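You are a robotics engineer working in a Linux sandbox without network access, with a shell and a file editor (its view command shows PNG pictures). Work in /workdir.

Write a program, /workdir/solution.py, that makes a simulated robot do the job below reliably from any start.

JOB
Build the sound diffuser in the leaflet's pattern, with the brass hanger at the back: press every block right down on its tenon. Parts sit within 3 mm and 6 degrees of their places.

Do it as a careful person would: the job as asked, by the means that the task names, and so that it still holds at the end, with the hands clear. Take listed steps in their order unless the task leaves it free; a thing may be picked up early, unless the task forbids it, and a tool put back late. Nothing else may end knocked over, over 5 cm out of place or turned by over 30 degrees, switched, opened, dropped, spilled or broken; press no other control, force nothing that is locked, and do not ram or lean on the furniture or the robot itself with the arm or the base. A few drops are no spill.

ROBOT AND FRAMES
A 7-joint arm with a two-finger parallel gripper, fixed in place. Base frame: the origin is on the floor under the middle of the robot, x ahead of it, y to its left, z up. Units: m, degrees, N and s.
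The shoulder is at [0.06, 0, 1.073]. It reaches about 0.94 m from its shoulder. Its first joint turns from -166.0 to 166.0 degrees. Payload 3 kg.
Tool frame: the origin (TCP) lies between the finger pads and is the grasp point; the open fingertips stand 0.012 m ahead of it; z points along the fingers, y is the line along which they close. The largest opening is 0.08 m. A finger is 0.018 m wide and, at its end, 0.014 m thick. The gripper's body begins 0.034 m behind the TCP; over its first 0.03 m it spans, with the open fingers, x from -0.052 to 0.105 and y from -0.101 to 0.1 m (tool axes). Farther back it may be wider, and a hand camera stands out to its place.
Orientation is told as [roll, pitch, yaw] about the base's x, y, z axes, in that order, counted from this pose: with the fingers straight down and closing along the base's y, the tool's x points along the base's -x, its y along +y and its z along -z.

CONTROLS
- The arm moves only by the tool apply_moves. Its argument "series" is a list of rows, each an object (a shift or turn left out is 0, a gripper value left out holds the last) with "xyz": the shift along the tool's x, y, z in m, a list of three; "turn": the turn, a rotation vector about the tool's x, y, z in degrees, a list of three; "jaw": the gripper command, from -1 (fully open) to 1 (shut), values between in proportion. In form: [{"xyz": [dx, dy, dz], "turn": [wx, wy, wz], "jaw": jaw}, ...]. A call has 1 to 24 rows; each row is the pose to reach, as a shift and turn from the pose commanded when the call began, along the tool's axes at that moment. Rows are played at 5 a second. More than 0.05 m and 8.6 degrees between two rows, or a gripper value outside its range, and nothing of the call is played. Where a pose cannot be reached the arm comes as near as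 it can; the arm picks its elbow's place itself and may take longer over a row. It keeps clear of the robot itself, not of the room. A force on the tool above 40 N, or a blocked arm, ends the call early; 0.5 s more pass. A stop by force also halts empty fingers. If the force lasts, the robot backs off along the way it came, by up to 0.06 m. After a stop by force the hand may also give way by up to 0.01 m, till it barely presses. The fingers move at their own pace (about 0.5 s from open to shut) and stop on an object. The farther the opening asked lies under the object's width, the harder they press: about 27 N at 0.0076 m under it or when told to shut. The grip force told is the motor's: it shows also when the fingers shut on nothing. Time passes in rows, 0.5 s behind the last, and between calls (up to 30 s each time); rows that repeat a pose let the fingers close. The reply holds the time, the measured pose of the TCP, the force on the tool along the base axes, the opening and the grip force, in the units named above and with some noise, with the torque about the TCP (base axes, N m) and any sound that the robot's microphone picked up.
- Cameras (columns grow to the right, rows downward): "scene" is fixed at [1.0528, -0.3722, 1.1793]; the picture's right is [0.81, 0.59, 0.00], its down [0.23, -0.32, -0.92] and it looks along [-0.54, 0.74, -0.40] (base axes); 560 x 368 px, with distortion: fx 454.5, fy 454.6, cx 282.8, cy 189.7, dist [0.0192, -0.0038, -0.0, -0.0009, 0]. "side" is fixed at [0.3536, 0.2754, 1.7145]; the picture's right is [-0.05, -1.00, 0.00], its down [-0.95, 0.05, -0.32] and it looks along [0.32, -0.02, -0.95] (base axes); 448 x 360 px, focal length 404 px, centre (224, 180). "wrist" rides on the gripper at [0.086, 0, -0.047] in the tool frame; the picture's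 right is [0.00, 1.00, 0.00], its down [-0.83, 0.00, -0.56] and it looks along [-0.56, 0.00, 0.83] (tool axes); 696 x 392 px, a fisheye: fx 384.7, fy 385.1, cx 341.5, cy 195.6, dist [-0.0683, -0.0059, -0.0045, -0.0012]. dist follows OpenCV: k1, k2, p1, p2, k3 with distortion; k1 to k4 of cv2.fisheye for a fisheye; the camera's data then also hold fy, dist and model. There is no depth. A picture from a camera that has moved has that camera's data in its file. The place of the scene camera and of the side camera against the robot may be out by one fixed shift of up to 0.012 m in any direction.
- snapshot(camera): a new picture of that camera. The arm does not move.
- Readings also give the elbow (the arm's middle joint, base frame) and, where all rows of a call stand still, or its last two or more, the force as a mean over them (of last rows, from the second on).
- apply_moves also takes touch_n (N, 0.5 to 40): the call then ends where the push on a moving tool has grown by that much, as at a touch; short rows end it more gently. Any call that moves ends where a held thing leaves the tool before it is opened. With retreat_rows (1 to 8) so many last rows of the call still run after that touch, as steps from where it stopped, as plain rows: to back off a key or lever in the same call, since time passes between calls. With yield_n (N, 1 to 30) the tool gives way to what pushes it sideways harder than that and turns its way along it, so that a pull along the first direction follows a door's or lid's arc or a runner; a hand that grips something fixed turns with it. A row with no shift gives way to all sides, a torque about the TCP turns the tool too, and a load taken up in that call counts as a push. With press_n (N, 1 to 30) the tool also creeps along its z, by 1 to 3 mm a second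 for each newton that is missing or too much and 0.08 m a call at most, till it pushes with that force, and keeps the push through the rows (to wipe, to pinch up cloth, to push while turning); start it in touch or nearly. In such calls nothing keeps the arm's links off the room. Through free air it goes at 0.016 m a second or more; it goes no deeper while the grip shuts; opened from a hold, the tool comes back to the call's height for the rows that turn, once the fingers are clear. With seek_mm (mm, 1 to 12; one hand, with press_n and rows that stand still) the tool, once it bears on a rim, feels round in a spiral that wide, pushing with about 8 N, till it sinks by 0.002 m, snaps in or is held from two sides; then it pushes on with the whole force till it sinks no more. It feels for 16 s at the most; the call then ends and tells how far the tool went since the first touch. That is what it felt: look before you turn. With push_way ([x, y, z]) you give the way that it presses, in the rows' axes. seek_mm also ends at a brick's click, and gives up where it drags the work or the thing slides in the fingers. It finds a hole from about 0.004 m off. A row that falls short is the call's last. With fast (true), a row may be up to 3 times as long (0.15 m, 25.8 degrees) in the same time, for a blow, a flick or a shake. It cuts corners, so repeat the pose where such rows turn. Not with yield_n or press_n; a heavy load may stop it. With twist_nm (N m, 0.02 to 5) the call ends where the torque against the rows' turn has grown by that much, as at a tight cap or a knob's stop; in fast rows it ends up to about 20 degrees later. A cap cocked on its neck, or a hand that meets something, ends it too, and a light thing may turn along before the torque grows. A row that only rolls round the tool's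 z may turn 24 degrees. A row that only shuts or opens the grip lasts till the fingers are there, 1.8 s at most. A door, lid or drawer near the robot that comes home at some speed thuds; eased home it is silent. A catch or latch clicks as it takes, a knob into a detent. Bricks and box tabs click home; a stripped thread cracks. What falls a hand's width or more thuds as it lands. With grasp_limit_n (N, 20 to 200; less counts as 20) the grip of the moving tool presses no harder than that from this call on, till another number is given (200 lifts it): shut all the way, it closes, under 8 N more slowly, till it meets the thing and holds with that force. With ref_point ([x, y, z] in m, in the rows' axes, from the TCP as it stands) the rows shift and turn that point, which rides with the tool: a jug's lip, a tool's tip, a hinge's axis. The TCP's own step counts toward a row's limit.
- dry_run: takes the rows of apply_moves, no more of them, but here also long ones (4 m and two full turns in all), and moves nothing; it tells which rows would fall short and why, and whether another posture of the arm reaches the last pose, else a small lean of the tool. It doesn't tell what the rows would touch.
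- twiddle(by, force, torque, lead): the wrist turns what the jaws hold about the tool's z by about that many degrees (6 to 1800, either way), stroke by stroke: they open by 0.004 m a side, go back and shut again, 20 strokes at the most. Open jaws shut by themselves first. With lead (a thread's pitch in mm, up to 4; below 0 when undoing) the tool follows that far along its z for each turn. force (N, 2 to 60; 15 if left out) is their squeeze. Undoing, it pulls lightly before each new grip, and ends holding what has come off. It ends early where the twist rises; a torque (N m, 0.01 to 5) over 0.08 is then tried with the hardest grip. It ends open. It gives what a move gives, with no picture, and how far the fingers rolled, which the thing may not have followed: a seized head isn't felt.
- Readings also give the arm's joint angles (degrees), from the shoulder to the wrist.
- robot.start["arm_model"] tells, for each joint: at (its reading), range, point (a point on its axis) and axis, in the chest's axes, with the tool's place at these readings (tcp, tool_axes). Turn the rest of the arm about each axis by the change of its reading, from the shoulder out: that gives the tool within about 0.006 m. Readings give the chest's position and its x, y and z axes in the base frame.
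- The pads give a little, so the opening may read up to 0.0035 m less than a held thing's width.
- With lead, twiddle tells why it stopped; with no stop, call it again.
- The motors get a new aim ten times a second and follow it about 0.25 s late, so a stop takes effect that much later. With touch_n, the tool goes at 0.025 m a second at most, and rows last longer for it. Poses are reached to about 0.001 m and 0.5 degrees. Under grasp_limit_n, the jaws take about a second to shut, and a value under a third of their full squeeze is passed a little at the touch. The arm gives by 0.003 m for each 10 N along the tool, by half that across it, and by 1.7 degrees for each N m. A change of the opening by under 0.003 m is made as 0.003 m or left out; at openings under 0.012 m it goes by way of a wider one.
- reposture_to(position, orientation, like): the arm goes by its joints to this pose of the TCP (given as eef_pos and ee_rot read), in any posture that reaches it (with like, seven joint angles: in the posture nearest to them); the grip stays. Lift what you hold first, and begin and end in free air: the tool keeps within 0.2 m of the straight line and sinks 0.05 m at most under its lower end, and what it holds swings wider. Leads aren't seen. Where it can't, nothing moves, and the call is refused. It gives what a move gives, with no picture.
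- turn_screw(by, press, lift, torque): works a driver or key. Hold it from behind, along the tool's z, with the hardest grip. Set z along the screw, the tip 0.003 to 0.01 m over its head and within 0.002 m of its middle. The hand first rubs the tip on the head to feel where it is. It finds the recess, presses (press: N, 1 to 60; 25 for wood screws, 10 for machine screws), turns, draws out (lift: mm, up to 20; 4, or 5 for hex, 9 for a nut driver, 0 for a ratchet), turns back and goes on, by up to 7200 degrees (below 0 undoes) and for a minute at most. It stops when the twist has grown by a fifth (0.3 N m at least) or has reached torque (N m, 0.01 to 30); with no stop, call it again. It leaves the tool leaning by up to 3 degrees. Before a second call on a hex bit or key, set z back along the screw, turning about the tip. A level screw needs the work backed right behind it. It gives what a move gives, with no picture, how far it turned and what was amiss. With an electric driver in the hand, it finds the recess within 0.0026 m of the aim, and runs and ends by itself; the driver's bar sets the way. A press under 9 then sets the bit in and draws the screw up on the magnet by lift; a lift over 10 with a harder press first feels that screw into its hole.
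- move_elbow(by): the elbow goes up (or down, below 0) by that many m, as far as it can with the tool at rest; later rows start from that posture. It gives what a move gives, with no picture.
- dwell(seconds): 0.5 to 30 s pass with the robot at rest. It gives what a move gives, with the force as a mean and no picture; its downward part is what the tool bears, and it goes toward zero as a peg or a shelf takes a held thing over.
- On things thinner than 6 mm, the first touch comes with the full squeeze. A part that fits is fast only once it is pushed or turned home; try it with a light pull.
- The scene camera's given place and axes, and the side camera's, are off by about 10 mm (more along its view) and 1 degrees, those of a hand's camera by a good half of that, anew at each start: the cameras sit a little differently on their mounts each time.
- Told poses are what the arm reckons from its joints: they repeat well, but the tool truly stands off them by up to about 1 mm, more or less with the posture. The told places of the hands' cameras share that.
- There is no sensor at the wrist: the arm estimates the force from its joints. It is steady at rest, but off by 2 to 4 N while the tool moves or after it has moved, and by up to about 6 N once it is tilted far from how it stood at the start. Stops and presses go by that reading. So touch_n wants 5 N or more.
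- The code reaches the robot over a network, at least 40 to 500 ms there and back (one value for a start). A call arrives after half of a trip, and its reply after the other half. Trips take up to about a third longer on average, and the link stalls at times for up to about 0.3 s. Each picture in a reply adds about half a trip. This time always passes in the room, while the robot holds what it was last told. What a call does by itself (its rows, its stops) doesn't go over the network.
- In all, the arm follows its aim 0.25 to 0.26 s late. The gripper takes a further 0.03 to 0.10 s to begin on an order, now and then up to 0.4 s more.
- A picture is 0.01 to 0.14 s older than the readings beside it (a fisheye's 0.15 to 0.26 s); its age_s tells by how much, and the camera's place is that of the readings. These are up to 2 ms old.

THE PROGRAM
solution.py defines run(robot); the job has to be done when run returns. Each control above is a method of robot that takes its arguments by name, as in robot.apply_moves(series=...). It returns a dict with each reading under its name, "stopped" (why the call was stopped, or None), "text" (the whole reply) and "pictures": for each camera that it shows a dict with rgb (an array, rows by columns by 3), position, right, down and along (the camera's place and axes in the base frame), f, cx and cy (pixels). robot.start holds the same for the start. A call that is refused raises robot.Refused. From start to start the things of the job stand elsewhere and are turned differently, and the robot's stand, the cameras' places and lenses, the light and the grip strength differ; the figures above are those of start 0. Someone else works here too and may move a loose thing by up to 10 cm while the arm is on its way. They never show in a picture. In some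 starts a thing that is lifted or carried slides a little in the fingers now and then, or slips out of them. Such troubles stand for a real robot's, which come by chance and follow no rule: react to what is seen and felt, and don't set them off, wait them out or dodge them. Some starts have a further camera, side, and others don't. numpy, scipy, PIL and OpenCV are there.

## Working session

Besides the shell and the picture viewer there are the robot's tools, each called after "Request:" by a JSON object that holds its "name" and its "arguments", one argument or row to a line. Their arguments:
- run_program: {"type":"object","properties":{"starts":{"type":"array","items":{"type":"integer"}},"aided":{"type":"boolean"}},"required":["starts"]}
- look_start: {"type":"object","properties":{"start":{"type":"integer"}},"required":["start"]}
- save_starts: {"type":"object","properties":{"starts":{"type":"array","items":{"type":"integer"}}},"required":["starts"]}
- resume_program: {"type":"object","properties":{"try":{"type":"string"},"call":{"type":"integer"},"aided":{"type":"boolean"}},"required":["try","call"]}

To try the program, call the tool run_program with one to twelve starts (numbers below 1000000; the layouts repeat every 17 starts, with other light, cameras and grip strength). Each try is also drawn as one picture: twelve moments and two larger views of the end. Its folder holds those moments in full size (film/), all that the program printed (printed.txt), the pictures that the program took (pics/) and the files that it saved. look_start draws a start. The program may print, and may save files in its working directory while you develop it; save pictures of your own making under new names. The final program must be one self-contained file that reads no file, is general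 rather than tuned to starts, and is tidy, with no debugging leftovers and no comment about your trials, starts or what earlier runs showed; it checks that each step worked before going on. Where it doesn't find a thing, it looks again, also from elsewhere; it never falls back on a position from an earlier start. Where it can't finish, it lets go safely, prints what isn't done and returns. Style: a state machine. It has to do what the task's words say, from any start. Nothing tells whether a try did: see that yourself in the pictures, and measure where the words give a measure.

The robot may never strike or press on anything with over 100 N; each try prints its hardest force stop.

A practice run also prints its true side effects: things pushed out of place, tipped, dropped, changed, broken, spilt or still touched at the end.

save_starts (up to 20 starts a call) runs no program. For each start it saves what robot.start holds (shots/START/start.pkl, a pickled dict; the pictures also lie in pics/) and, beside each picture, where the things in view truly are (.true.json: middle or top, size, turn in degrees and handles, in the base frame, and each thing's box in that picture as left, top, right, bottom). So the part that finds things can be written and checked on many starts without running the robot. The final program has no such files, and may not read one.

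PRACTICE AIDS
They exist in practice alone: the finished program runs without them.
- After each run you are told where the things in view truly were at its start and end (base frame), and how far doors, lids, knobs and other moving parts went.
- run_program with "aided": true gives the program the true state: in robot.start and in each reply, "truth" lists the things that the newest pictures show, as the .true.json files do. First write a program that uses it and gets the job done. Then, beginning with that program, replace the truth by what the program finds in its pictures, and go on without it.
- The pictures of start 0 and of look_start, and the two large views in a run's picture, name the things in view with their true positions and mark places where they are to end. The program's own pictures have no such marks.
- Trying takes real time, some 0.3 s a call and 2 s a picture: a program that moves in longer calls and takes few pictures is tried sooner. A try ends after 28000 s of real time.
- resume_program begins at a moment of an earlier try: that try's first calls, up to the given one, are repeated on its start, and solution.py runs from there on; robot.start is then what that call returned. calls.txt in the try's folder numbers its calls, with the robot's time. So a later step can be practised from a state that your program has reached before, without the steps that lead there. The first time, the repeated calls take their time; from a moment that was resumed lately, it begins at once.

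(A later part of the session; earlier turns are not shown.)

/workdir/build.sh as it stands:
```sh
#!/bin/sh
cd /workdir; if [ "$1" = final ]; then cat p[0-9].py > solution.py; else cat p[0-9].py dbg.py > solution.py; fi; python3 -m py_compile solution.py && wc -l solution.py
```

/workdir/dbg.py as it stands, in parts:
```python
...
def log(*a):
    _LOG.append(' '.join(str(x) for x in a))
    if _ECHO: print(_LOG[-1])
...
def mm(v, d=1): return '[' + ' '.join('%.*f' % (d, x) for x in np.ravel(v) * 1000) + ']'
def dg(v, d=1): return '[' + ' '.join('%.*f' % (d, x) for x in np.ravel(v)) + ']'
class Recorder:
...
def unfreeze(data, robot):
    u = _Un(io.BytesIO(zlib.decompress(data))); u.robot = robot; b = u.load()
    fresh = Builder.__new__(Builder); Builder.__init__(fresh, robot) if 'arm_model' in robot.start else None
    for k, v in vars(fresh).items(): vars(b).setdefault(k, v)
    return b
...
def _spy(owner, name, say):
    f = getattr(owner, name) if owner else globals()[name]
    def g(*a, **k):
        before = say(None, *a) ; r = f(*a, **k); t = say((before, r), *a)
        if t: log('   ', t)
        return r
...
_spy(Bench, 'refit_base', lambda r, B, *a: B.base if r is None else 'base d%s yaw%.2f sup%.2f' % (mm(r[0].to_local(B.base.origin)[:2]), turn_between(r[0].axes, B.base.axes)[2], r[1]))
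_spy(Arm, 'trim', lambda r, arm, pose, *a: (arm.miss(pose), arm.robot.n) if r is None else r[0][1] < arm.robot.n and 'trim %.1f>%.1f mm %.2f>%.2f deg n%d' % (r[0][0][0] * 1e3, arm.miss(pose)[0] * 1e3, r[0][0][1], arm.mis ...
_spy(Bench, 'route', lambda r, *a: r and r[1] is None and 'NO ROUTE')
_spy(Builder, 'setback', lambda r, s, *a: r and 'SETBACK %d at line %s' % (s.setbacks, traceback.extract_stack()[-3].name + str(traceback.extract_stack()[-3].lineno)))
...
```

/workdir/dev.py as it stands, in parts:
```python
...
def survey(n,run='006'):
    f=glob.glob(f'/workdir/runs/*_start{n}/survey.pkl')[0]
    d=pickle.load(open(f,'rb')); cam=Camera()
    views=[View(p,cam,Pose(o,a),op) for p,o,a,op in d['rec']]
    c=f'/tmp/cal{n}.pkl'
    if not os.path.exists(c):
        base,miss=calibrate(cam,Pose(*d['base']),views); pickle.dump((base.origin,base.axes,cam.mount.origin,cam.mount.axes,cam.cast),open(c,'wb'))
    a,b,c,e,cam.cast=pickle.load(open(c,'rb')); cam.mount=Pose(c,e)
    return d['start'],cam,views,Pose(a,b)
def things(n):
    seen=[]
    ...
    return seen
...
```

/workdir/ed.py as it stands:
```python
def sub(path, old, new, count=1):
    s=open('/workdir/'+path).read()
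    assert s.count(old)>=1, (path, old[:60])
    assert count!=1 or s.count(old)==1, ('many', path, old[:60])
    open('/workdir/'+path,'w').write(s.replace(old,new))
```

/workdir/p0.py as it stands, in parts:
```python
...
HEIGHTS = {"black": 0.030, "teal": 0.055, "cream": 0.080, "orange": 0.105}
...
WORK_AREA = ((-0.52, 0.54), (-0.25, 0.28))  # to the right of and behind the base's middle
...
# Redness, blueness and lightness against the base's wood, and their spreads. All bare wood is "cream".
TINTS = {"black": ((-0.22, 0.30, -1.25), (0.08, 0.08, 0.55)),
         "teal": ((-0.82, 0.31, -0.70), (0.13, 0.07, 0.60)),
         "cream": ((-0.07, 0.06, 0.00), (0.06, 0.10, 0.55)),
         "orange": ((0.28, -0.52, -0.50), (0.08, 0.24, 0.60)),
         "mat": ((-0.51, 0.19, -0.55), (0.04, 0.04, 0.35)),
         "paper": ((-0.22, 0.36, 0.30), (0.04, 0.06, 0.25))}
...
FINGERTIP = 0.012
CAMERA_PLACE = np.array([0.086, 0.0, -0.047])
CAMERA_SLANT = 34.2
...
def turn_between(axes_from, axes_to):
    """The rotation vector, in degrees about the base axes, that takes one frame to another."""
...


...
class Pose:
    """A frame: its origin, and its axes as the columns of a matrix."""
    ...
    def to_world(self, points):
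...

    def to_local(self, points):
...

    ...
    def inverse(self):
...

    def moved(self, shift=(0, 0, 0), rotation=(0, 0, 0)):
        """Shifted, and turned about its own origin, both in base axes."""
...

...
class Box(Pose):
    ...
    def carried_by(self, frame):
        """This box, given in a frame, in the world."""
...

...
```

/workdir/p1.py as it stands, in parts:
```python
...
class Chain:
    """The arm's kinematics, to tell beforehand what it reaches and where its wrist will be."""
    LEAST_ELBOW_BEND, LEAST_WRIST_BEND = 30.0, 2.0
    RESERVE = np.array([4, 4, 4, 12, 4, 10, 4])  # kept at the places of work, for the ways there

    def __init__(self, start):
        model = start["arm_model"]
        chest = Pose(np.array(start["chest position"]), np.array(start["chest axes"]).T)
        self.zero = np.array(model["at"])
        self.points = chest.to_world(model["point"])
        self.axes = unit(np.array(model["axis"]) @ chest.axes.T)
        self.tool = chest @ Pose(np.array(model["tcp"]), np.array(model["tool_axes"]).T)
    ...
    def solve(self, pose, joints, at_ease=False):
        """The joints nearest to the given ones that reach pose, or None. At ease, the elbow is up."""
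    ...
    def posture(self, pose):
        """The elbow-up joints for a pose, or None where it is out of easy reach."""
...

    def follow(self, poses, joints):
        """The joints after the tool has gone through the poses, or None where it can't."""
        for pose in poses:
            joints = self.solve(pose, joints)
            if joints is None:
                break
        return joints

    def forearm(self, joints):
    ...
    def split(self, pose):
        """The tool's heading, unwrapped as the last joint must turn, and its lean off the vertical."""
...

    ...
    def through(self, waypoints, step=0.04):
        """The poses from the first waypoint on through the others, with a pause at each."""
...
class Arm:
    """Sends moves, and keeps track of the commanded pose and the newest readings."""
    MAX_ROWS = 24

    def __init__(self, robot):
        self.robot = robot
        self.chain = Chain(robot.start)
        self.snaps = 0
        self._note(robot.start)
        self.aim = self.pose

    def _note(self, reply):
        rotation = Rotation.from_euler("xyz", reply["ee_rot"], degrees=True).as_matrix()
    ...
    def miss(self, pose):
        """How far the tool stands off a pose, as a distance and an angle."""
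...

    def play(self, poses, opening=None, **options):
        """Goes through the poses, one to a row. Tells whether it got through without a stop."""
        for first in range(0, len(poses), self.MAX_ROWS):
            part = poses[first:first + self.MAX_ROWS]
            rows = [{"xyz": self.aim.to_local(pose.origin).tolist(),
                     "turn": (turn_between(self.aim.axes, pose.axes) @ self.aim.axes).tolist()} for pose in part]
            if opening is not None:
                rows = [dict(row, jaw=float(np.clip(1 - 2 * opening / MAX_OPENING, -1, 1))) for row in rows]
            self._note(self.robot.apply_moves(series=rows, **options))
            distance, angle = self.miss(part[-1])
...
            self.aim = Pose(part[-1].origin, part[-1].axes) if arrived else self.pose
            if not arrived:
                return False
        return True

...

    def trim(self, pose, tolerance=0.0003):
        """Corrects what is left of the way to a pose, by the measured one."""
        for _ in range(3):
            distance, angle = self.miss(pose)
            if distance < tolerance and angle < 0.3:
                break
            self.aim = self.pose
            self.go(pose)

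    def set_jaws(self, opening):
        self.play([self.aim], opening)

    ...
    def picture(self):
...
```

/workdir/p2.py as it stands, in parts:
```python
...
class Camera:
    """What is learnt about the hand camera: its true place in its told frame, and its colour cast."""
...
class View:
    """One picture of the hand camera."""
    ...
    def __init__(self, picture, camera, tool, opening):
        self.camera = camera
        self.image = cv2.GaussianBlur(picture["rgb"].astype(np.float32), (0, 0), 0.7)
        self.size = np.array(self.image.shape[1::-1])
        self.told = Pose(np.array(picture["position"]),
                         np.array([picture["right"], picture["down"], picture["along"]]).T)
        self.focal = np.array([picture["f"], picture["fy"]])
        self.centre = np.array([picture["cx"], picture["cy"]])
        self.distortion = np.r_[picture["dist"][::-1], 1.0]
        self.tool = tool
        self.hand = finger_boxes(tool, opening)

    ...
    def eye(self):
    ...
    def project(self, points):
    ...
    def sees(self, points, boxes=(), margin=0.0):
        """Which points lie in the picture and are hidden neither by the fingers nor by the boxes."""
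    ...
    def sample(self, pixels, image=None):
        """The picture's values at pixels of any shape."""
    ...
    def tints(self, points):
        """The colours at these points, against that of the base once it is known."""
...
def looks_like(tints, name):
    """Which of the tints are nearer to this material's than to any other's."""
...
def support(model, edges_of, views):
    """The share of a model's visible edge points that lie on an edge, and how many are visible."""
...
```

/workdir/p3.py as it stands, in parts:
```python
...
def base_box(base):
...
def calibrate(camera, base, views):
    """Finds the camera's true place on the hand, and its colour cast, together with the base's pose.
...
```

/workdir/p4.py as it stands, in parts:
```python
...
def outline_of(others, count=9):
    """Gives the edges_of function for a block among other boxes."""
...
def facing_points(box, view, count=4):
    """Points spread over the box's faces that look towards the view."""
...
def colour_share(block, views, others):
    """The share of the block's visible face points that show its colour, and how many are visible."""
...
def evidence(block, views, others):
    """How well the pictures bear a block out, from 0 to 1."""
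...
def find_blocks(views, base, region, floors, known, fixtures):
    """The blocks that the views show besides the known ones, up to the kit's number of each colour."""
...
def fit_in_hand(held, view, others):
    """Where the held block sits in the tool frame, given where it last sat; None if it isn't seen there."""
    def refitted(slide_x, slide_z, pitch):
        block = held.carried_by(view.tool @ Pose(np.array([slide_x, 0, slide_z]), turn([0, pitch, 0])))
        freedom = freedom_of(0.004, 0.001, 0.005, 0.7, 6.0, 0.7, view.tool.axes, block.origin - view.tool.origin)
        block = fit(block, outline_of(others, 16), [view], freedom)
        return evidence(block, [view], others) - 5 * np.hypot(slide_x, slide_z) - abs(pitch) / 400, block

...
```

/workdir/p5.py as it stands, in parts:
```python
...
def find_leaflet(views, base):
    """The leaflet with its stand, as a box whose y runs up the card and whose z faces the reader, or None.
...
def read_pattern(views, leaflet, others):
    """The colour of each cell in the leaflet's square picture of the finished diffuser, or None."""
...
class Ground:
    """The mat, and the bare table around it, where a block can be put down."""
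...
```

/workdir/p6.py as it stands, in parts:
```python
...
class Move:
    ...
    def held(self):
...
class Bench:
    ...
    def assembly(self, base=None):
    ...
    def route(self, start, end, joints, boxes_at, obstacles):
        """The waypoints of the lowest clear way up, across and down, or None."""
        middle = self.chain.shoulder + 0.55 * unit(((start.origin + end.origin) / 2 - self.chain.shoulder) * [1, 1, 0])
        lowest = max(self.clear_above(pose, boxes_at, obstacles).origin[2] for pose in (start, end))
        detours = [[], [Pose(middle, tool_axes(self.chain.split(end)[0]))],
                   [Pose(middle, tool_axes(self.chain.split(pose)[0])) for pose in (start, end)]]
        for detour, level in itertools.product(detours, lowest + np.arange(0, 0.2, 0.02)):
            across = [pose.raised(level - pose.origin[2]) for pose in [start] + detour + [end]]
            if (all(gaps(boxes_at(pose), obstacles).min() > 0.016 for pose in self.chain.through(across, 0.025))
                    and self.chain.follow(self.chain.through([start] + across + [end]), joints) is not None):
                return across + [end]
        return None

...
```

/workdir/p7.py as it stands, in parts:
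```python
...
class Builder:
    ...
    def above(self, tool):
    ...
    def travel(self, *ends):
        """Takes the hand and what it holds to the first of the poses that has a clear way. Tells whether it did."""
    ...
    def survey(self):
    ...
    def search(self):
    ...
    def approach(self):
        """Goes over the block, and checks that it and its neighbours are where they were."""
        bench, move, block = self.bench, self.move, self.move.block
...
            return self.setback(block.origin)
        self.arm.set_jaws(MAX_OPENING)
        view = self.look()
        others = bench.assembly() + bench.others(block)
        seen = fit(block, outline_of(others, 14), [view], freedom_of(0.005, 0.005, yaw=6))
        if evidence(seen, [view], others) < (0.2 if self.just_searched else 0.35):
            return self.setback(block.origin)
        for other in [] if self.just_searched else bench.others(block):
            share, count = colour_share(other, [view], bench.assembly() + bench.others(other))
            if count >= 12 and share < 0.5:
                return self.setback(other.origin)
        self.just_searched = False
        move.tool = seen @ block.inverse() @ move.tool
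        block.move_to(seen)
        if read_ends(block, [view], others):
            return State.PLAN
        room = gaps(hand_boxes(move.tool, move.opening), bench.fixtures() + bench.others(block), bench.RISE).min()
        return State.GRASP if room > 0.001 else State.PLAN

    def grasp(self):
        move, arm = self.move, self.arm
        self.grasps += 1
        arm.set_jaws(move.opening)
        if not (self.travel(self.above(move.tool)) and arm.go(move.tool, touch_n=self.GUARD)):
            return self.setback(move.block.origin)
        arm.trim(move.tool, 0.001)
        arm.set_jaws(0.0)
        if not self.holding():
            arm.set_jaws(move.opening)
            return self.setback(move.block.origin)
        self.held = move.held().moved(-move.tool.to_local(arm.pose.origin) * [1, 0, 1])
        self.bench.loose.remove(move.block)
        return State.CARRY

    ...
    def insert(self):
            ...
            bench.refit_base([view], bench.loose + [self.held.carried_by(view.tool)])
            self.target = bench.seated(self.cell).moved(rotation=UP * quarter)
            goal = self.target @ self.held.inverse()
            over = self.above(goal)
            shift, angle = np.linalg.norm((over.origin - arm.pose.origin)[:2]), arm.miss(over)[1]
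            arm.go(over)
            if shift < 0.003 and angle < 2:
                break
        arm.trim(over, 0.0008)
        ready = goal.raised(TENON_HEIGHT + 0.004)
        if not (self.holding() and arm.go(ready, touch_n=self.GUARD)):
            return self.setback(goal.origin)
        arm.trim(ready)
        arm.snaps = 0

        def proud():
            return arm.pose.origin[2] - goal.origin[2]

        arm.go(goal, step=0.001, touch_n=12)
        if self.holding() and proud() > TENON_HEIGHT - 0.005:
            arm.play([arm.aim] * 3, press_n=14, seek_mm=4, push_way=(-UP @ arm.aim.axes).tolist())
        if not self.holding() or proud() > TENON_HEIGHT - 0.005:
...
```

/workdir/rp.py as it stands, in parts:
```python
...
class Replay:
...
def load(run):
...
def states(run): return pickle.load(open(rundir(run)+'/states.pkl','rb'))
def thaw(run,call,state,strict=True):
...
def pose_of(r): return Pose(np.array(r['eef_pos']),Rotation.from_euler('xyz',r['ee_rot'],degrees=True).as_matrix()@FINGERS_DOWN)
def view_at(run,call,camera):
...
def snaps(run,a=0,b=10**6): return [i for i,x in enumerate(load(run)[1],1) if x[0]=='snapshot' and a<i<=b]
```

View /workdir/v/a.png

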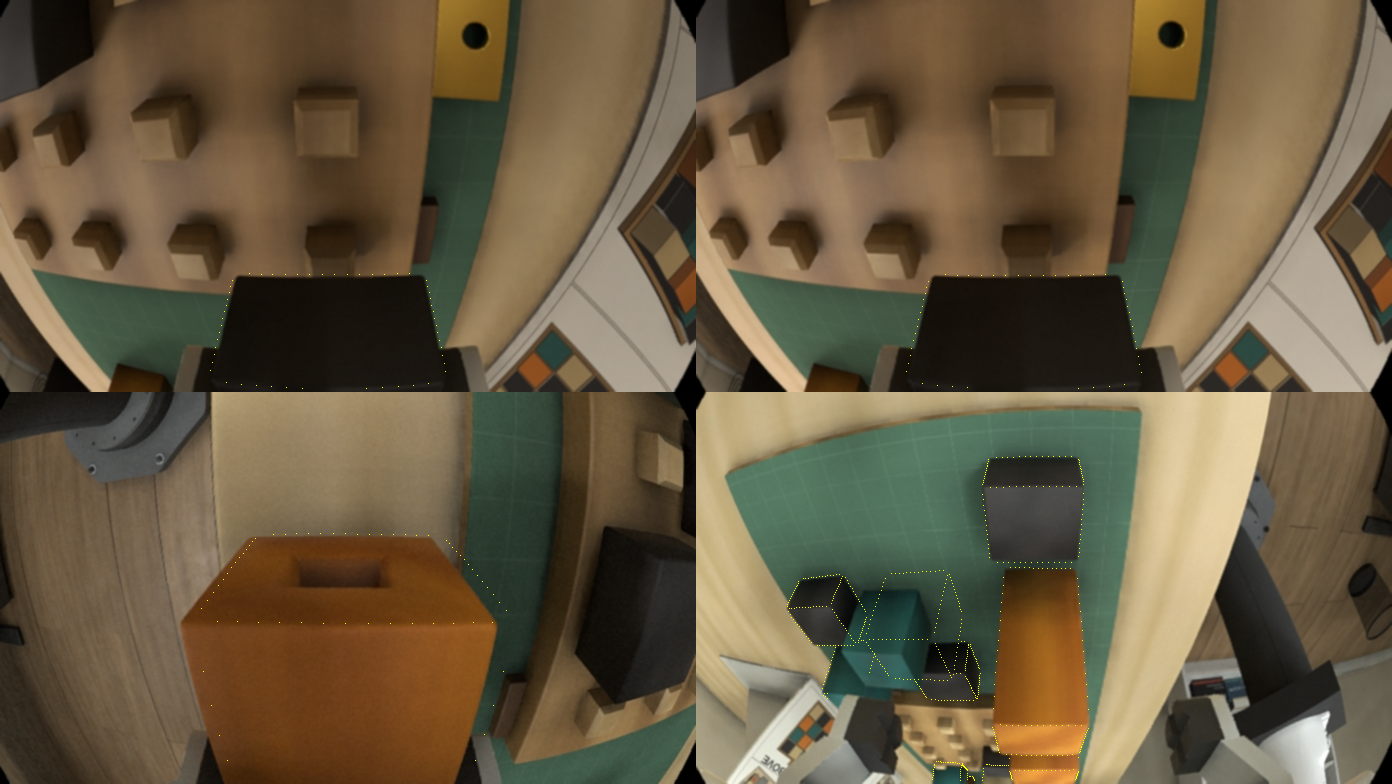

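```bash
cd /workdir && cat > /tmp/a.py <<'E'
exec(open('/workdir/rp.py').read())
for run in ('009_start2','009_start1','009_start14'):
    st,rec=load(run); p=st['pictures']['wrist']
    told=lambda p:Pose(np.array(p['position']),np.array([p['right'],p['down'],p['along']]).T)
    rel=pose_of(st).inverse()@told(p); print(rel.origin,rel.axes.round(4).tolist(),p['position'],p['right'],p.get('age_s'))
    E=[]
    for i in snaps(run):
        r=next(x[2] for x in rec[i-1::-1] if x[0]!='snapshot'); t=told(rec[i-1][2]['pictures']['wrist'])@rel.inverse()
        E.append(np.r_[pose_of(r).to_local(t.origin)*1000,turn_between(pose_of(r).axes,t.axes),i])
    E=np.array(E); print(np.abs(E).mean(0)[:6],np.abs(E).max(0)[:6])
    if run[-1]=='2': print(E[(E[:,6]>125)&(E[:,6]<140)])
b=thaw('009_start2',130,'insert'); v=view_at('009_start2',131,b.camera); blk=b.held.carried_by(v.tool)
pts=facing_points(blk,v); pts=pts[v.sees(pts)]; print(v.tints(pts).mean(0),v.sample(v.project(pts)).mean(0),support(blk,outline_of([]),[v]),colour_share(blk,[v],[]))
E
python3 /tmp/a.py
```

```text
[ 0.0848  0.0004 -0.0471] [[-0.0004, -0.8266, -0.5628], [1.0, -0.0012, 0.0009], [-0.0014, -0.5628, 0.8266]] [0.2084 0.4654 1.1338] [-0.0013  1.      0.0014] 0.243
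[0.6495 0.9432 0.1957 0.0467 0.0743 0.0356] [2.0117 1.4537 0.7143 0.1413 0.1888 0.1047]
[[  0.5229   0.5307   0.0948   0.0677   0.015    0.0234 129.    ]
 [  0.2607   0.6635   0.2133  -0.0012   0.0276  -0.0216 131.    ]
 [  0.4705   0.7059   0.3145  -0.0043   0.0268   0.0619 133.    ]
 [  2.0117  -1.3178  -0.1341   0.1377  -0.1095   0.0364 137.    ]]
[ 0.0869 -0.0007 -0.047 ] [[0.0008, -0.8279, -0.561], [1.0, 0.0008, 0.0001], [0.0003, -0.561, 0.8279]] [ 0.4527 -0.0657  1.0962] [-0.0025  1.      0.0014] 0.21
[0.6436 1.0188 0.2509 0.0638 0.05   0.0317] [2.4833 2.2453 1.7202 0.1627 0.1916 0.088 ]
[ 0.0865  0.0009 -0.0472] [[0.0002, -0.8264, -0.5632], [1.0, -0.0002, 0.0007], [-0.0006, -0.5632, 0.8264]] [0.3898 0.0932 1.0832] [-0.0002  1.      0.0006] 0.189
[1.1569 0.5172 0.2072 0.0341 0.0676 0.0507] [2.3178 1.6814 0.7976 0.1131 0.1733 0.1332]
[-0.0624  0.1206 -1.5905] [21.7052 16.8571 11.4287] (np.float64(0.8325268726101351), np.float64(32.4)) (np.float64(0.4375), 16)
```

```bash
cd /workdir && cat > /tmp/a.py <<'E'
exec(open('/workdir/rp.py').read())
for run in ('009_start2','009_start1','009_start14','009_start3','008'):
    st,rec=load(run)
    told=lambda p:Pose(np.array(p['position']),np.array([p['right'],p['down'],p['along']]).T)
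    A=[];Y=[];W=[];R=[]
    for i in snaps(run):
        r=next(x[2] for x in rec[i-1::-1] if x[0]!='snapshot'); t=told(rec[i-1][2]['pictures']['wrist']); T=pose_of(r)
        A.append(np.c_[T.axes,np.eye(3)]); Y.append(t.origin-T.origin); R.append(Rotation.from_matrix(T.axes.T@t.axes))
    x,*_=np.linalg.lstsq(np.vstack(A),np.concatenate(Y),rcond=None); res=(np.vstack(A)@x-np.concatenate(Y)).reshape(-1,3)
    R=Rotation.concatenate(R); 
    print(run,'tool',x[:3]*1000,'world',x[3:]*1000,'res',res.std(0)*1000,np.abs(res).max(0)*1000,'rot',(R*R.mean().inv()).as_rotvec(degrees=True).std(0))
print(R.mean().as_matrix())
E
python3 /tmp/a.py
```

```text
009_start2 tool [ 85.8272   0.0563 -47.1998] world [ 1.0582  0.1351 -0.1324] res [0.1937 0.1943 0.1765] [0.6158 0.427  0.3841] rot [0.0645 0.0506 0.0306]
009_start1 tool [ 85.7316   0.0144 -47.3451] world [-1.0193 -0.742  -0.3391] res [0.208  0.1777 0.1949] [0.8662 0.6654 0.5054] rot [0.0489 0.0429 0.0325]
009_start14 tool [ 85.7875  -0.0296 -47.3996] world [-0.7289  0.9936 -0.3225] res [0.1503 0.1814 0.1976] [0.3924 0.4846 0.8731] rot [0.0582 0.0485 0.0383]
009_start3 tool [ 85.8131  -0.0065 -47.4513] world [-1.058  -0.6052 -0.4158] res [0.1896 0.202  0.201 ] [0.8536 0.5945 0.783 ] rot [0.044  0.0424 0.0361]
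008 tool [ 85.768    0.0197 -47.4425] world [ 1.2194 -0.5473 -0.4092] res [0.1719 0.1697 0.1813] [0.5514 0.6311 1.2624] rot [0.0475 0.0569 0.0304]
[[ 0.0001 -0.8269 -0.5624]
 [ 1.     -0.0006  0.001 ]
 [-0.0011 -0.5624  0.8269]]
```

```bash
cd /workdir && cat > /tmp/a.py <<'E'
exec(open('/workdir/rp.py').read())
import re
T=[]
for d in glob.glob('/workdir/runs/009*'):
    L=open(d+'/log.txt').read().split('\n')
    for i,l in enumerate(L):
        if "'touch_n': 12" in l:
            m=re.search(r'trim ([\d.]+)>([\d.]+) mm ([\d.]+)>([\d.]+) deg n(\d)',L[i-1])
            if m: T.append([float(x) for x in m.groups()]+['stopped' in l])
T=np.array(T); print(len(T),T.mean(0),T[T[:,5]>0])
# detail of trims in one run
st,rec=load('009_start3'); k=0
for i,(n,kw,r) in enumerate(rec):
    if kw.get('touch_n')==12 and k<5:
        k+=1; print('--')
        for j in range(i-4,i+1):
            a,b=pose_of(rec[j-1][2]) if rec[j-1][0]!='snapshot' else None,pose_of(rec[j][2]); s=rec[j][1]['series'][-1]
            if a: print(j+1,'asked',(a.axes@s['xyz']*1000).round(1),'got',((b.origin-a.origin)*1000).round(1))
E
python3 /tmp/a.py
```

```text
49 [0.6551 0.6122 0.2545 0.3037 2.9184 0.102 ] [[0.8  1.3  0.17 0.4  3.   1.  ]
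 [0.4  0.4  0.52 0.5  3.   1.  ]
 [1.1  0.8  0.2  0.2  3.   1.  ]
 [0.6  1.1  0.28 0.22 3.   1.  ]
 [0.8  0.5  0.49 0.18 3.   1.  ]]
--
61 asked [-0.8  0.3  0.8] got [-1.   0.2  1.4]
62 asked [  0.  -0. -22.] got [ -0.3   0.  -22.6]
63 asked [ 0.5  0.1 -0. ] got [ 1.2  0.5 -0.2]
64 asked [-0.7 -0.4  0.2] got [-0.9 -0.5  0. ]
65 asked [  0.  -0. -18.] got [  0.9   1.2 -16. ]
--
123 asked [ -0.1   0.  -22. ] got [ -0.5  -0.1 -21.8]
124 asked [0.  0.  0.2] got [ 0.1  0.1 -0.1]
125 asked [-0.1 -0.1  0.3] got [0.  0.  0.2]
126 asked [-0.1 -0.1  0.1] got [-0.1  0.  -0.1]
127 asked [  0.1  -0.1 -18. ] got [ -0.1   0.  -16.2]
--
167 asked [  0.1   0.  -32. ] got [ -0.6  -0.1 -31.9]
168 asked [ 0.2  0.2 -0.2] got [1.1 0.4 0.3]
169 asked [-0.9 -0.2 -0.5] got [-1.3 -0.2 -0.5]
170 asked [ 0.4 -0.  -0. ] got [0.  0.  0.1]
171 asked [ -0.1  -0.  -18. ] got [  0.6   0.1 -16.2]
--
236 asked [ -0.1  -0.1 -32. ] got [ -0.7  -0.8 -31.9]
237 asked [ 0.4  0.2 -0.2] got [ 1.1  0.4 -0.3]
238 asked [-0.7 -0.2  0.1] got [-1.1 -0.7  0.3]
239 asked [ 0.4  0.5 -0.2] got [-0.1  1.  -0.3]
240 asked [ -0.1   0.  -18. ] got [  0.8  -0.2 -16.1]
--
266 asked [ -0.   -0.1 -32. ] got [  0.2  -0.2 -31.9]
267 asked [-0.3  0.1  0.1] got [-0.1 -0.1  0. ]
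268 asked [-0.2  0.2  0.1] got [0. 0. 0.]
269 asked [-0.2  0.2  0.1] got [-0.9 -0.1 -0.1]
270 asked [  0.1   0.2 -18. ] got [  0.7   0.3 -15.8]
```

```bash
cd /workdir && python3 - <<'E'
from ed import sub
sub('p0.py',"CAMERA_PLACE = np.array([0.086, 0.0, -0.047])","CAMERA_PLACE = np.array([0.0858, 0.0, -0.0473])")
sub('p2.py',"self.told = Pose(np.array(picture[\"position\"]),\n                         np.array(","self.told = Pose(tool.to_world(CAMERA_PLACE), np.array(")
sub('p1.py',"LEAST_ELBOW_BEND, LEAST_WRIST_BEND = 30.0, 2.0","LEAST_ELBOW_BEND, LEAST_WRIST_BEND = 36.0, 2.0")
sub('p1.py',"[4, 4, 4, 12, 4, 10, 4]","[4, 4, 4, 6, 4, 10, 4]")
sub('p1.py','''    def follow(self, poses, joints):
        """The joints after the tool has gone through the poses, or None where it can't."""
        for pose in poses:
            joints = self.solve(pose, joints)
            if joints is None:
                break
        return joints
''','''    def can_follow(self, poses, joints):
        """Whether the tool can go through the poses. The first few may lie at a limit that it is leaving."""
        leaving = True
        for count, pose in enumerate(poses):
            solved = self.solve(pose, joints)
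            if solved is not None:
                joints, leaving = solved, False
            elif not leaving or count > 5:
                return False
        return not leaving
''')
sub('p6.py',"and self.chain.follow(self.chain.through([start] + across + [end]), joints) is not None):","and self.chain.can_follow(self.chain.through([start] + across + [end]), joints)):")
sub('p1.py','''            distance, angle = self.miss(part[-1])
            arrived = not self.stopped and distance < 0.007 and angle < 3.5
            self.aim = Pose(part[-1].origin, part[-1].axes) if arrived else self.pose
            if not arrived:
                return False
''','''            goal = Pose(part[-1].origin, part[-1].axes)
            distance, angle = self.miss(goal)
            if self.stopped or distance > 0.007 or angle > 3.5:
                self.aim = self.pose
                return False
            self.aim = goal.moved(self.DRIFT_GAIN * (self.pose.origin - goal.origin),
                                  self.DRIFT_GAIN * turn_between(goal.axes, self.pose.axes))
''')
sub('p1.py',"    MAX_ROWS = 24\n","    MAX_ROWS = 24\n    DRIFT_GAIN = 0.25  # how far each reading draws the reckoned pose towards it\n")
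s=open('p1.py').read(); a=s.index('    def trim('); b=s.index('    def set_jaws'); open('p1.py','w').write(s[:a]+s[b:])
sub('p7.py',"        arm.trim(move.tool, 0.001)\n","")
sub('p7.py',"        arm.trim(over, 0.0008)\n","")
sub('p7.py',"        arm.trim(ready)\n","")
s=open('dbg.py').read(); a=s.index("_spy(Arm, 'trim'"); b=s.index("_spy(Bench, 'route'"); open('dbg.py','w').write(s[:a]+s[b:])
sub('p7.py','''        if not self.travel(*(self.above(move.tool.moved(-back * move.tool.axes[:, 2])) for back in (0.07, 0.03, 0))):''','''        poses = [self.above(move.tool.moved(-back * move.tool.axes[:, 2])) for back in (0.07, 0.03, 0)]
        if not self.travel(*sorted(poses, key=lambda pose: self.chain.posture(pose) is None)):''')
sub('p4.py',"return evidence(block, [view], others) - 5 * np.hypot(slide_x, slide_z) - abs(pitch) / 400, block","share, count = support(block, outline_of(others, 16), [view])\n        return share * count / (count + 10) - 5 * np.hypot(slide_x, slide_z) - abs(pitch) / 400, block")
E
cat > /tmp/a.py <<'E'
exec(open('/workdir/rp.py').read()); _ECHO=False
import collections
S=collections.defaultdict(list); rows=[]
for run in ('009_start2','009_start1','009_start14','009_start3'):
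    ST=states(run)
    for (n,name,data),nx in zip(ST,ST[1:]):
        if name not in('approach','insert','set_down','carry'): continue
        b=unfreeze(data,Recorder(Replay(run,n)))
        for c in snaps(run,n,nx[0])[:1]:
            v=view_at(run,c,b.camera); B=b.bench; boxes=B.loose+B.assembly()+([b.held.carried_by(v.tool)] if b.held else [])
            if b.held:
                h=fit_in_hand(b.held,v,B.loose+B.assembly()); blk=h.carried_by(v.tool); sh,cn=support(blk,outline_of(B.loose+B.assembly(),16),[v])
                rows.append((run[4:],c,b.held.colour,sh*cn/(cn+10),h.origin[1]*1000,np.linalg.norm(h.origin-b.held.origin)*1000))
            for k in boxes:
                if isinstance(k,Block):
                    p=facing_points(k,v); p=p[v.sees(p,[o for o in boxes if o is not k],.003)]; S[k.colour].append(v.tints(p))
pickle.dump(dict(S),open('/tmp/S.pkl','wb'))
for c in S:
    t=np.vstack(S[c]); print(c,len(t),np.percentile(t,[2,16,50,84,98],axis=0).T.round(2).tolist(),{k:round(looks_like(t,k).mean(),3) for k in TINTS})
for col in HEIGHTS: print(col,np.percentile([r[3] for r in rows if r[2]==col],[0,10,50,100]))
print([r for r in rows if r[3]<.58 or r[5]>3.5])
E
time python3 /tmp/a.py
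```

```text
orange 5513 [[0.12, 0.23, 0.28, 0.33, 0.37], [-0.83, -0.72, -0.59, -0.38, -0.12], [-1.43, -0.95, -0.55, -0.15, 0.07]] {'black': np.float64(0.002), 'teal': np.float64(0.0), 'cream': np.float64(0.012), 'orange': np.float64(0.986), 'mat': np.float64(0.0), 'paper': np.float64(0.0)}
cream 6680 [[-0.17, -0.12, -0.09, -0.06, -0.0], [-0.12, -0.01, 0.06, 0.11, 0.14], [-1.32, -0.64, -0.04, 0.25, 0.41]] {'black': np.float64(0.004), 'teal': np.float64(0.0), 'cream': np.float64(0.991), 'orange': np.float64(0.005), 'mat': np.float64(0.0), 'paper': np.float64(0.0)}
teal 8671 [[-0.98, -0.9, -0.81, -0.69, -0.38], [0.1, 0.24, 0.33, 0.35, 0.37], [-1.82, -1.25, -0.69, -0.31, -0.1]] {'black': np.float64(0.019), 'teal': np.float64(0.928), 'cream': np.float64(0.005), 'orange': np.float64(0.0), 'mat': np.float64(0.046), 'paper': np.float64(0.0)}
black 10180 [[-0.43, -0.22, -0.18, -0.1, 0.02], [-0.03, 0.16, 0.29, 0.35, 0.37], [-2.2, -1.71, -1.16, -0.73, -0.5]] {'black': np.float64(0.881), 'teal': np.float64(0.002), 'cream': np.float64(0.089), 'orange': np.float64(0.008), 'mat': np.float64(0.018), 'paper': np.float64(0.002)}
black [0.6122 0.6433 0.7112 0.7862]
teal [0.6444 0.6942 0.7627 0.8084]
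cream [0.6313 0.6731 0.7214 0.7827]
orange [0.7291 0.7578 0.7825 0.8207]
[('start1', 166, 'black', np.float64(0.617063485315527), np.float64(0.5519686116969291), np.float64(3.5175332190612143)), ('start1', 336, 'orange', np.float64(0.7611164118405573), np.float64(0.304497521116609), np.float64(5.529361686607745)), ('start1', 415, 'teal', np.float64(0.7056015810043855), np.float64(0.28579114241178427), np.float64(6.132400479697973))]
real	0m9.879s
user	0m11.451s
sys	0m0.166s
```

```bash
cd /workdir && cat > /tmp/a.py <<'E'
exec(open('/workdir/dev.py').read())
S=pickle.load(open('/tmp/S.pkl','rb'))
for blk,cr,te in [(((-0.18,0.27,-1.3),(0.09,0.11,0.5)),((-0.08,0.06,0),(0.055,0.1,0.5)),TINTS['teal']),(((-0.19,0.27,-1.35),(0.09,0.11,0.5)),((-0.08,0.06,0),(0.06,0.1,0.47)),((-0.8,0.31,-0.8),(0.13,0.08,0.6)))]:
    TINTS['black']=blk;TINTS['cream']=cr;TINTS['teal']=te
    for c in S:
        t=np.vstack(S[c]); print(c,{k:float(round(looks_like(t,k).mean(),3)) for k in TINTS})
E
python3 /tmp/a.py; cat t_leaf.py | head -20; cat t_find.py | head -30
```

```text
orange {'black': 0.003, 'teal': 0.0, 'cream': 0.009, 'orange': 0.988, 'mat': 0.0, 'paper': 0.0}
cream {'black': 0.019, 'teal': 0.0, 'cream': 0.975, 'orange': 0.006, 'mat': 0.0, 'paper': 0.0}
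teal {'black': 0.024, 'teal': 0.928, 'cream': 0.003, 'orange': 0.0, 'mat': 0.045, 'paper': 0.0}
black {'black': 0.938, 'teal': 0.002, 'cream': 0.029, 'orange': 0.008, 'mat': 0.018, 'paper': 0.005}
orange {'black': 0.003, 'teal': 0.0, 'cream': 0.009, 'orange': 0.987, 'mat': 0.0, 'paper': 0.0}
cream {'black': 0.02, 'teal': 0.0, 'cream': 0.973, 'orange': 0.006, 'mat': 0.0, 'paper': 0.0}
teal {'black': 0.024, 'teal': 0.932, 'cream': 0.003, 'orange': 0.0, 'mat': 0.04, 'paper': 0.0}
black {'black': 0.939, 'teal': 0.003, 'cream': 0.027, 'orange': 0.009, 'mat': 0.017, 'paper': 0.005}
exec(open('/workdir/dev.py').read())
ims=[]
for n in range(9):
    st,cam,views,base=survey(n); F=found(n); t0=time.time()
    L=find_leaflet(views,base,base.origin[2]-.026)
    pat=read_pattern(views,L,F)
    G=Ground(views,base,F+[base_box(base)])
    print(n,L.half,pat and ' '.join(''.join(pat[i,j][0] for j in range(4)) for i in range(4)),G.mat.half,base.to_local(G.mat.origin),round(time.time()-t0))
    P=plan_points(base,G.us,G.vs,-.026)
    m=np.nan_to_num(mean_picture(views,P,F)+cam.cast); g=m[...,2]-(m[...,0]+m[...,1])/3
    im=np.clip(np.exp(np.stack([g+m[...,0],g,g+m[...,1]],-1)),0,255).astype(np.uint8)
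    im[(G.to_edge>0)&(G.to_edge<.005)]=(255,0,0); im[G.mat.contains(P,.002)&~G.mat.contains(P,-.002)]=(0,255,0); im[L.contains(P+UP*.003)]//=2
    ims.append(im[::-1])
    pickle.dump((L.origin,L.axes,L.half,pat),open(f'/tmp/leaf{n}.pkl','wb'))
save('leaf',ims,3,2)
exec(open('/workdir/dev.py').read())
def DEBUG(needed,sc,b,new):
    m=[i for i,t in enumerate(T) if t['name'].startswith(b.colour) and np.linalg.norm(b.origin-t['centre'])<.008 and (t['tilt']<20)==b.upright()]
    if sc>.25: L.append('%s%s%.2f%s%s'%(b.colour[0],'' if b.upright() else '_',sc,'*' if m else '','' if new else 'x'))
for n in map(int,sys.argv[1:]):
    st,cam,views,base=survey(n); T=things(n); t0=time.time(); L=[]
    F=find_blocks(views,base,((-.47,.47),(-.22,.2)),[base.origin[2]-.019],[],[base_box(base)])
    print(n,len(F),round(time.time()-t0,1),'s',' '.join(L))
    F=[settle(b,views,[o for o in F if o is not b]+[base_box(base)],.002,2) for b in F]
    E=np.array([min((b.origin-t['centre'] for t in T),key=np.linalg.norm) for b in F])*1000
    print('   err mean',E.mean(0).round(1),'max',np.abs(E-E.mean(0)).max(0).round(1),'lean',np.round([np.linalg.norm(b.lean()) for b in F],1))
    pickle.dump([(b.colour,b.origin,b.axes) for b in F],open(f'/tmp/blocks{n}.pkl','wb'))
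```

```bash
cd /workdir && python3 - <<'E'
from ed import sub
sub('p0.py','"black": ((-0.22, 0.30, -1.25), (0.08, 0.08, 0.55))','"black": ((-0.19, 0.27, -1.30), (0.09, 0.11, 0.50))')
sub('p0.py','"cream": ((-0.07, 0.06, 0.00), (0.06, 0.10, 0.55))','"cream": ((-0.07, 0.06, 0.00), (0.06, 0.10, 0.52))')
E
cat > t_survey.py <<'E'
# survey regression on stored pictures: args are 006 layouts (0..8) or run names
exec(open('/workdir/rp.py').read()); _ECHO=False
for a in sys.argv[1:]:
    t0=time.time()
    if a.isdigit():
        n=int(a); d=pickle.load(open(glob.glob(f'/workdir/runs/*_start{n}/survey.pkl')[0],'rb')); cam=Camera(); base=Pose(*d['base']); st=d['start']
        views=[View(p,cam,Pose(o,ax),op) for p,o,ax,op in d['rec']]
    else:
        n=int(a.split('start')[1]); b=thaw(a,10**6,'survey'); cam=b.camera; base=b.bench.base; st=load(a)[0]; S=states(a); i=[s[1] for s in S].index('survey')
        views=[view_at(a,c,cam) for c in snaps(a,S[i][0],S[i+1][0])]
    base,miss=calibrate(cam,base,views); L=find_leaflet(views,base)
    F=find_blocks(views,base,WORK_AREA,[base.origin[2]-.02],[],[base_box(base),L]); pat=read_pattern(views,L,F); G=Ground(views,base,F+[base_box(base)])
    T=things(n); E=np.array([min((b.origin-t['centre'] for t in T),key=np.linalg.norm) for b in F])*1000
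    print(a,len(F),'miss %.2f'%miss,'cam',mm(cam.mount.origin),'err',dg(E.mean(0)),dg(np.abs(E-E.mean(0)).max(0)),pat and '/'.join(''.join(pat[i,j][0] for j in range(4)) for i in range(4)),'mat',mm(G.mat.half,0),'z%.4f'%base.origin[2],'%ds'%(time.time()-t0),flush=True)
    if a.isdigit():
        pickle.dump((base.origin,base.axes,cam.mount.origin,cam.mount.axes,cam.cast),open(f'/tmp/cal{n}.pkl','wb')); pickle.dump((L.origin,L.axes,L.half,pat),open(f'/tmp/leaf{n}.pkl','wb')); pickle.dump([(b.colour,b.origin,b.axes) for b in F],open(f'/tmp/blocks{n}.pkl','wb'))
E
export OMP_NUM_THREADS=1; (python3 t_survey.py 0 1 2 3 4 5 > /tmp/o1 &  python3 t_survey.py 6 7 8 009_start1 009_start2 009_start14 > /tmp/o2; wait); cat /tmp/o1 /tmp/o2; ./build.sh
```

```text
0 16 miss 0.23 cam [-0.7 0.5 1.6] err [-0.0 0.3 0.5] [0.6 0.5 0.5] otcb/bcot/cbto/tobc mat [132 366 8] z0.7661 20s
1 16 miss 0.22 cam [1.2 -3.5 7.2] err [-0.2 -0.1 -0.0] [0.5 0.5 0.5] otcb/bcot/cbto/tobc mat [132 368 8] z0.7652 21s
2 16 miss 0.19 cam [3.1 -5.0 5.6] err [0.3 0.6 1.2] [0.8 0.4 0.7] otcb/bcot/cbto/tobc mat [130 366 8] z0.7667 18s
3 16 miss 0.30 cam [1.0 4.3 2.2] err [-0.1 -1.2 -0.8] [0.8 0.6 1.1] otcb/bcot/cbto/tobc mat [130 364 8] z0.7648 22s
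4 16 miss 0.27 cam [0.9 -5.8 10.5] err [0.5 -1.4 0.2] [2.9 0.8 0.9] otcb/bcot/cbto/tobc mat [130 364 8] z0.7656 20s
5 16 miss 0.26 cam [1.2 0.3 -7.4] err [-0.2 -0.3 0.8] [0.6 0.4 0.6] otcb/bcot/cbto/tobc mat [132 366 8] z0.7664 18s
6 16 miss 0.28 cam [-4.8 2.2 8.8] err [0.3 0.8 -0.1] [1.2 0.7 0.7] otcb/bcot/cbto/tobc mat [130 364 8] z0.7654 18s
7 16 miss 0.23 cam [3.3 0.6 -0.5] err [0.5 0.1 0.5] [0.7 0.7 0.5] otcb/bcot/cbto/tobc mat [132 364 8] z0.7660 22s
8 16 miss 0.24 cam [-2.7 3.6 -5.6] err [-0.1 0.1 -0.1] [0.6 0.5 0.6] otcb/bcot/cbto/tobc mat [130 366 8] z0.7653 20s
009_start1 16 miss 0.21 cam [1.2 -3.8 6.9] err [-0.2 -0.1 -0.2] [0.7 0.5 0.6] otcb/bcot/cbto/tobc mat [132 368 8] z0.7654 21s
009_start2 16 miss 0.23 cam [3.1 -5.0 5.5] err [0.2 0.7 1.3] [0.8 0.6 0.7] otcb/bcot/cbto/tobc mat [130 366 8] z0.7668 19s
009_start14 16 miss 0.19 cam [1.6 1.7 -4.9] err [0.3 0.2 0.6] [0.8 0.5 0.6] otcb/bcot/cbto/tobc mat [130 368 8] z0.7660 20s
1785 solution.py
```

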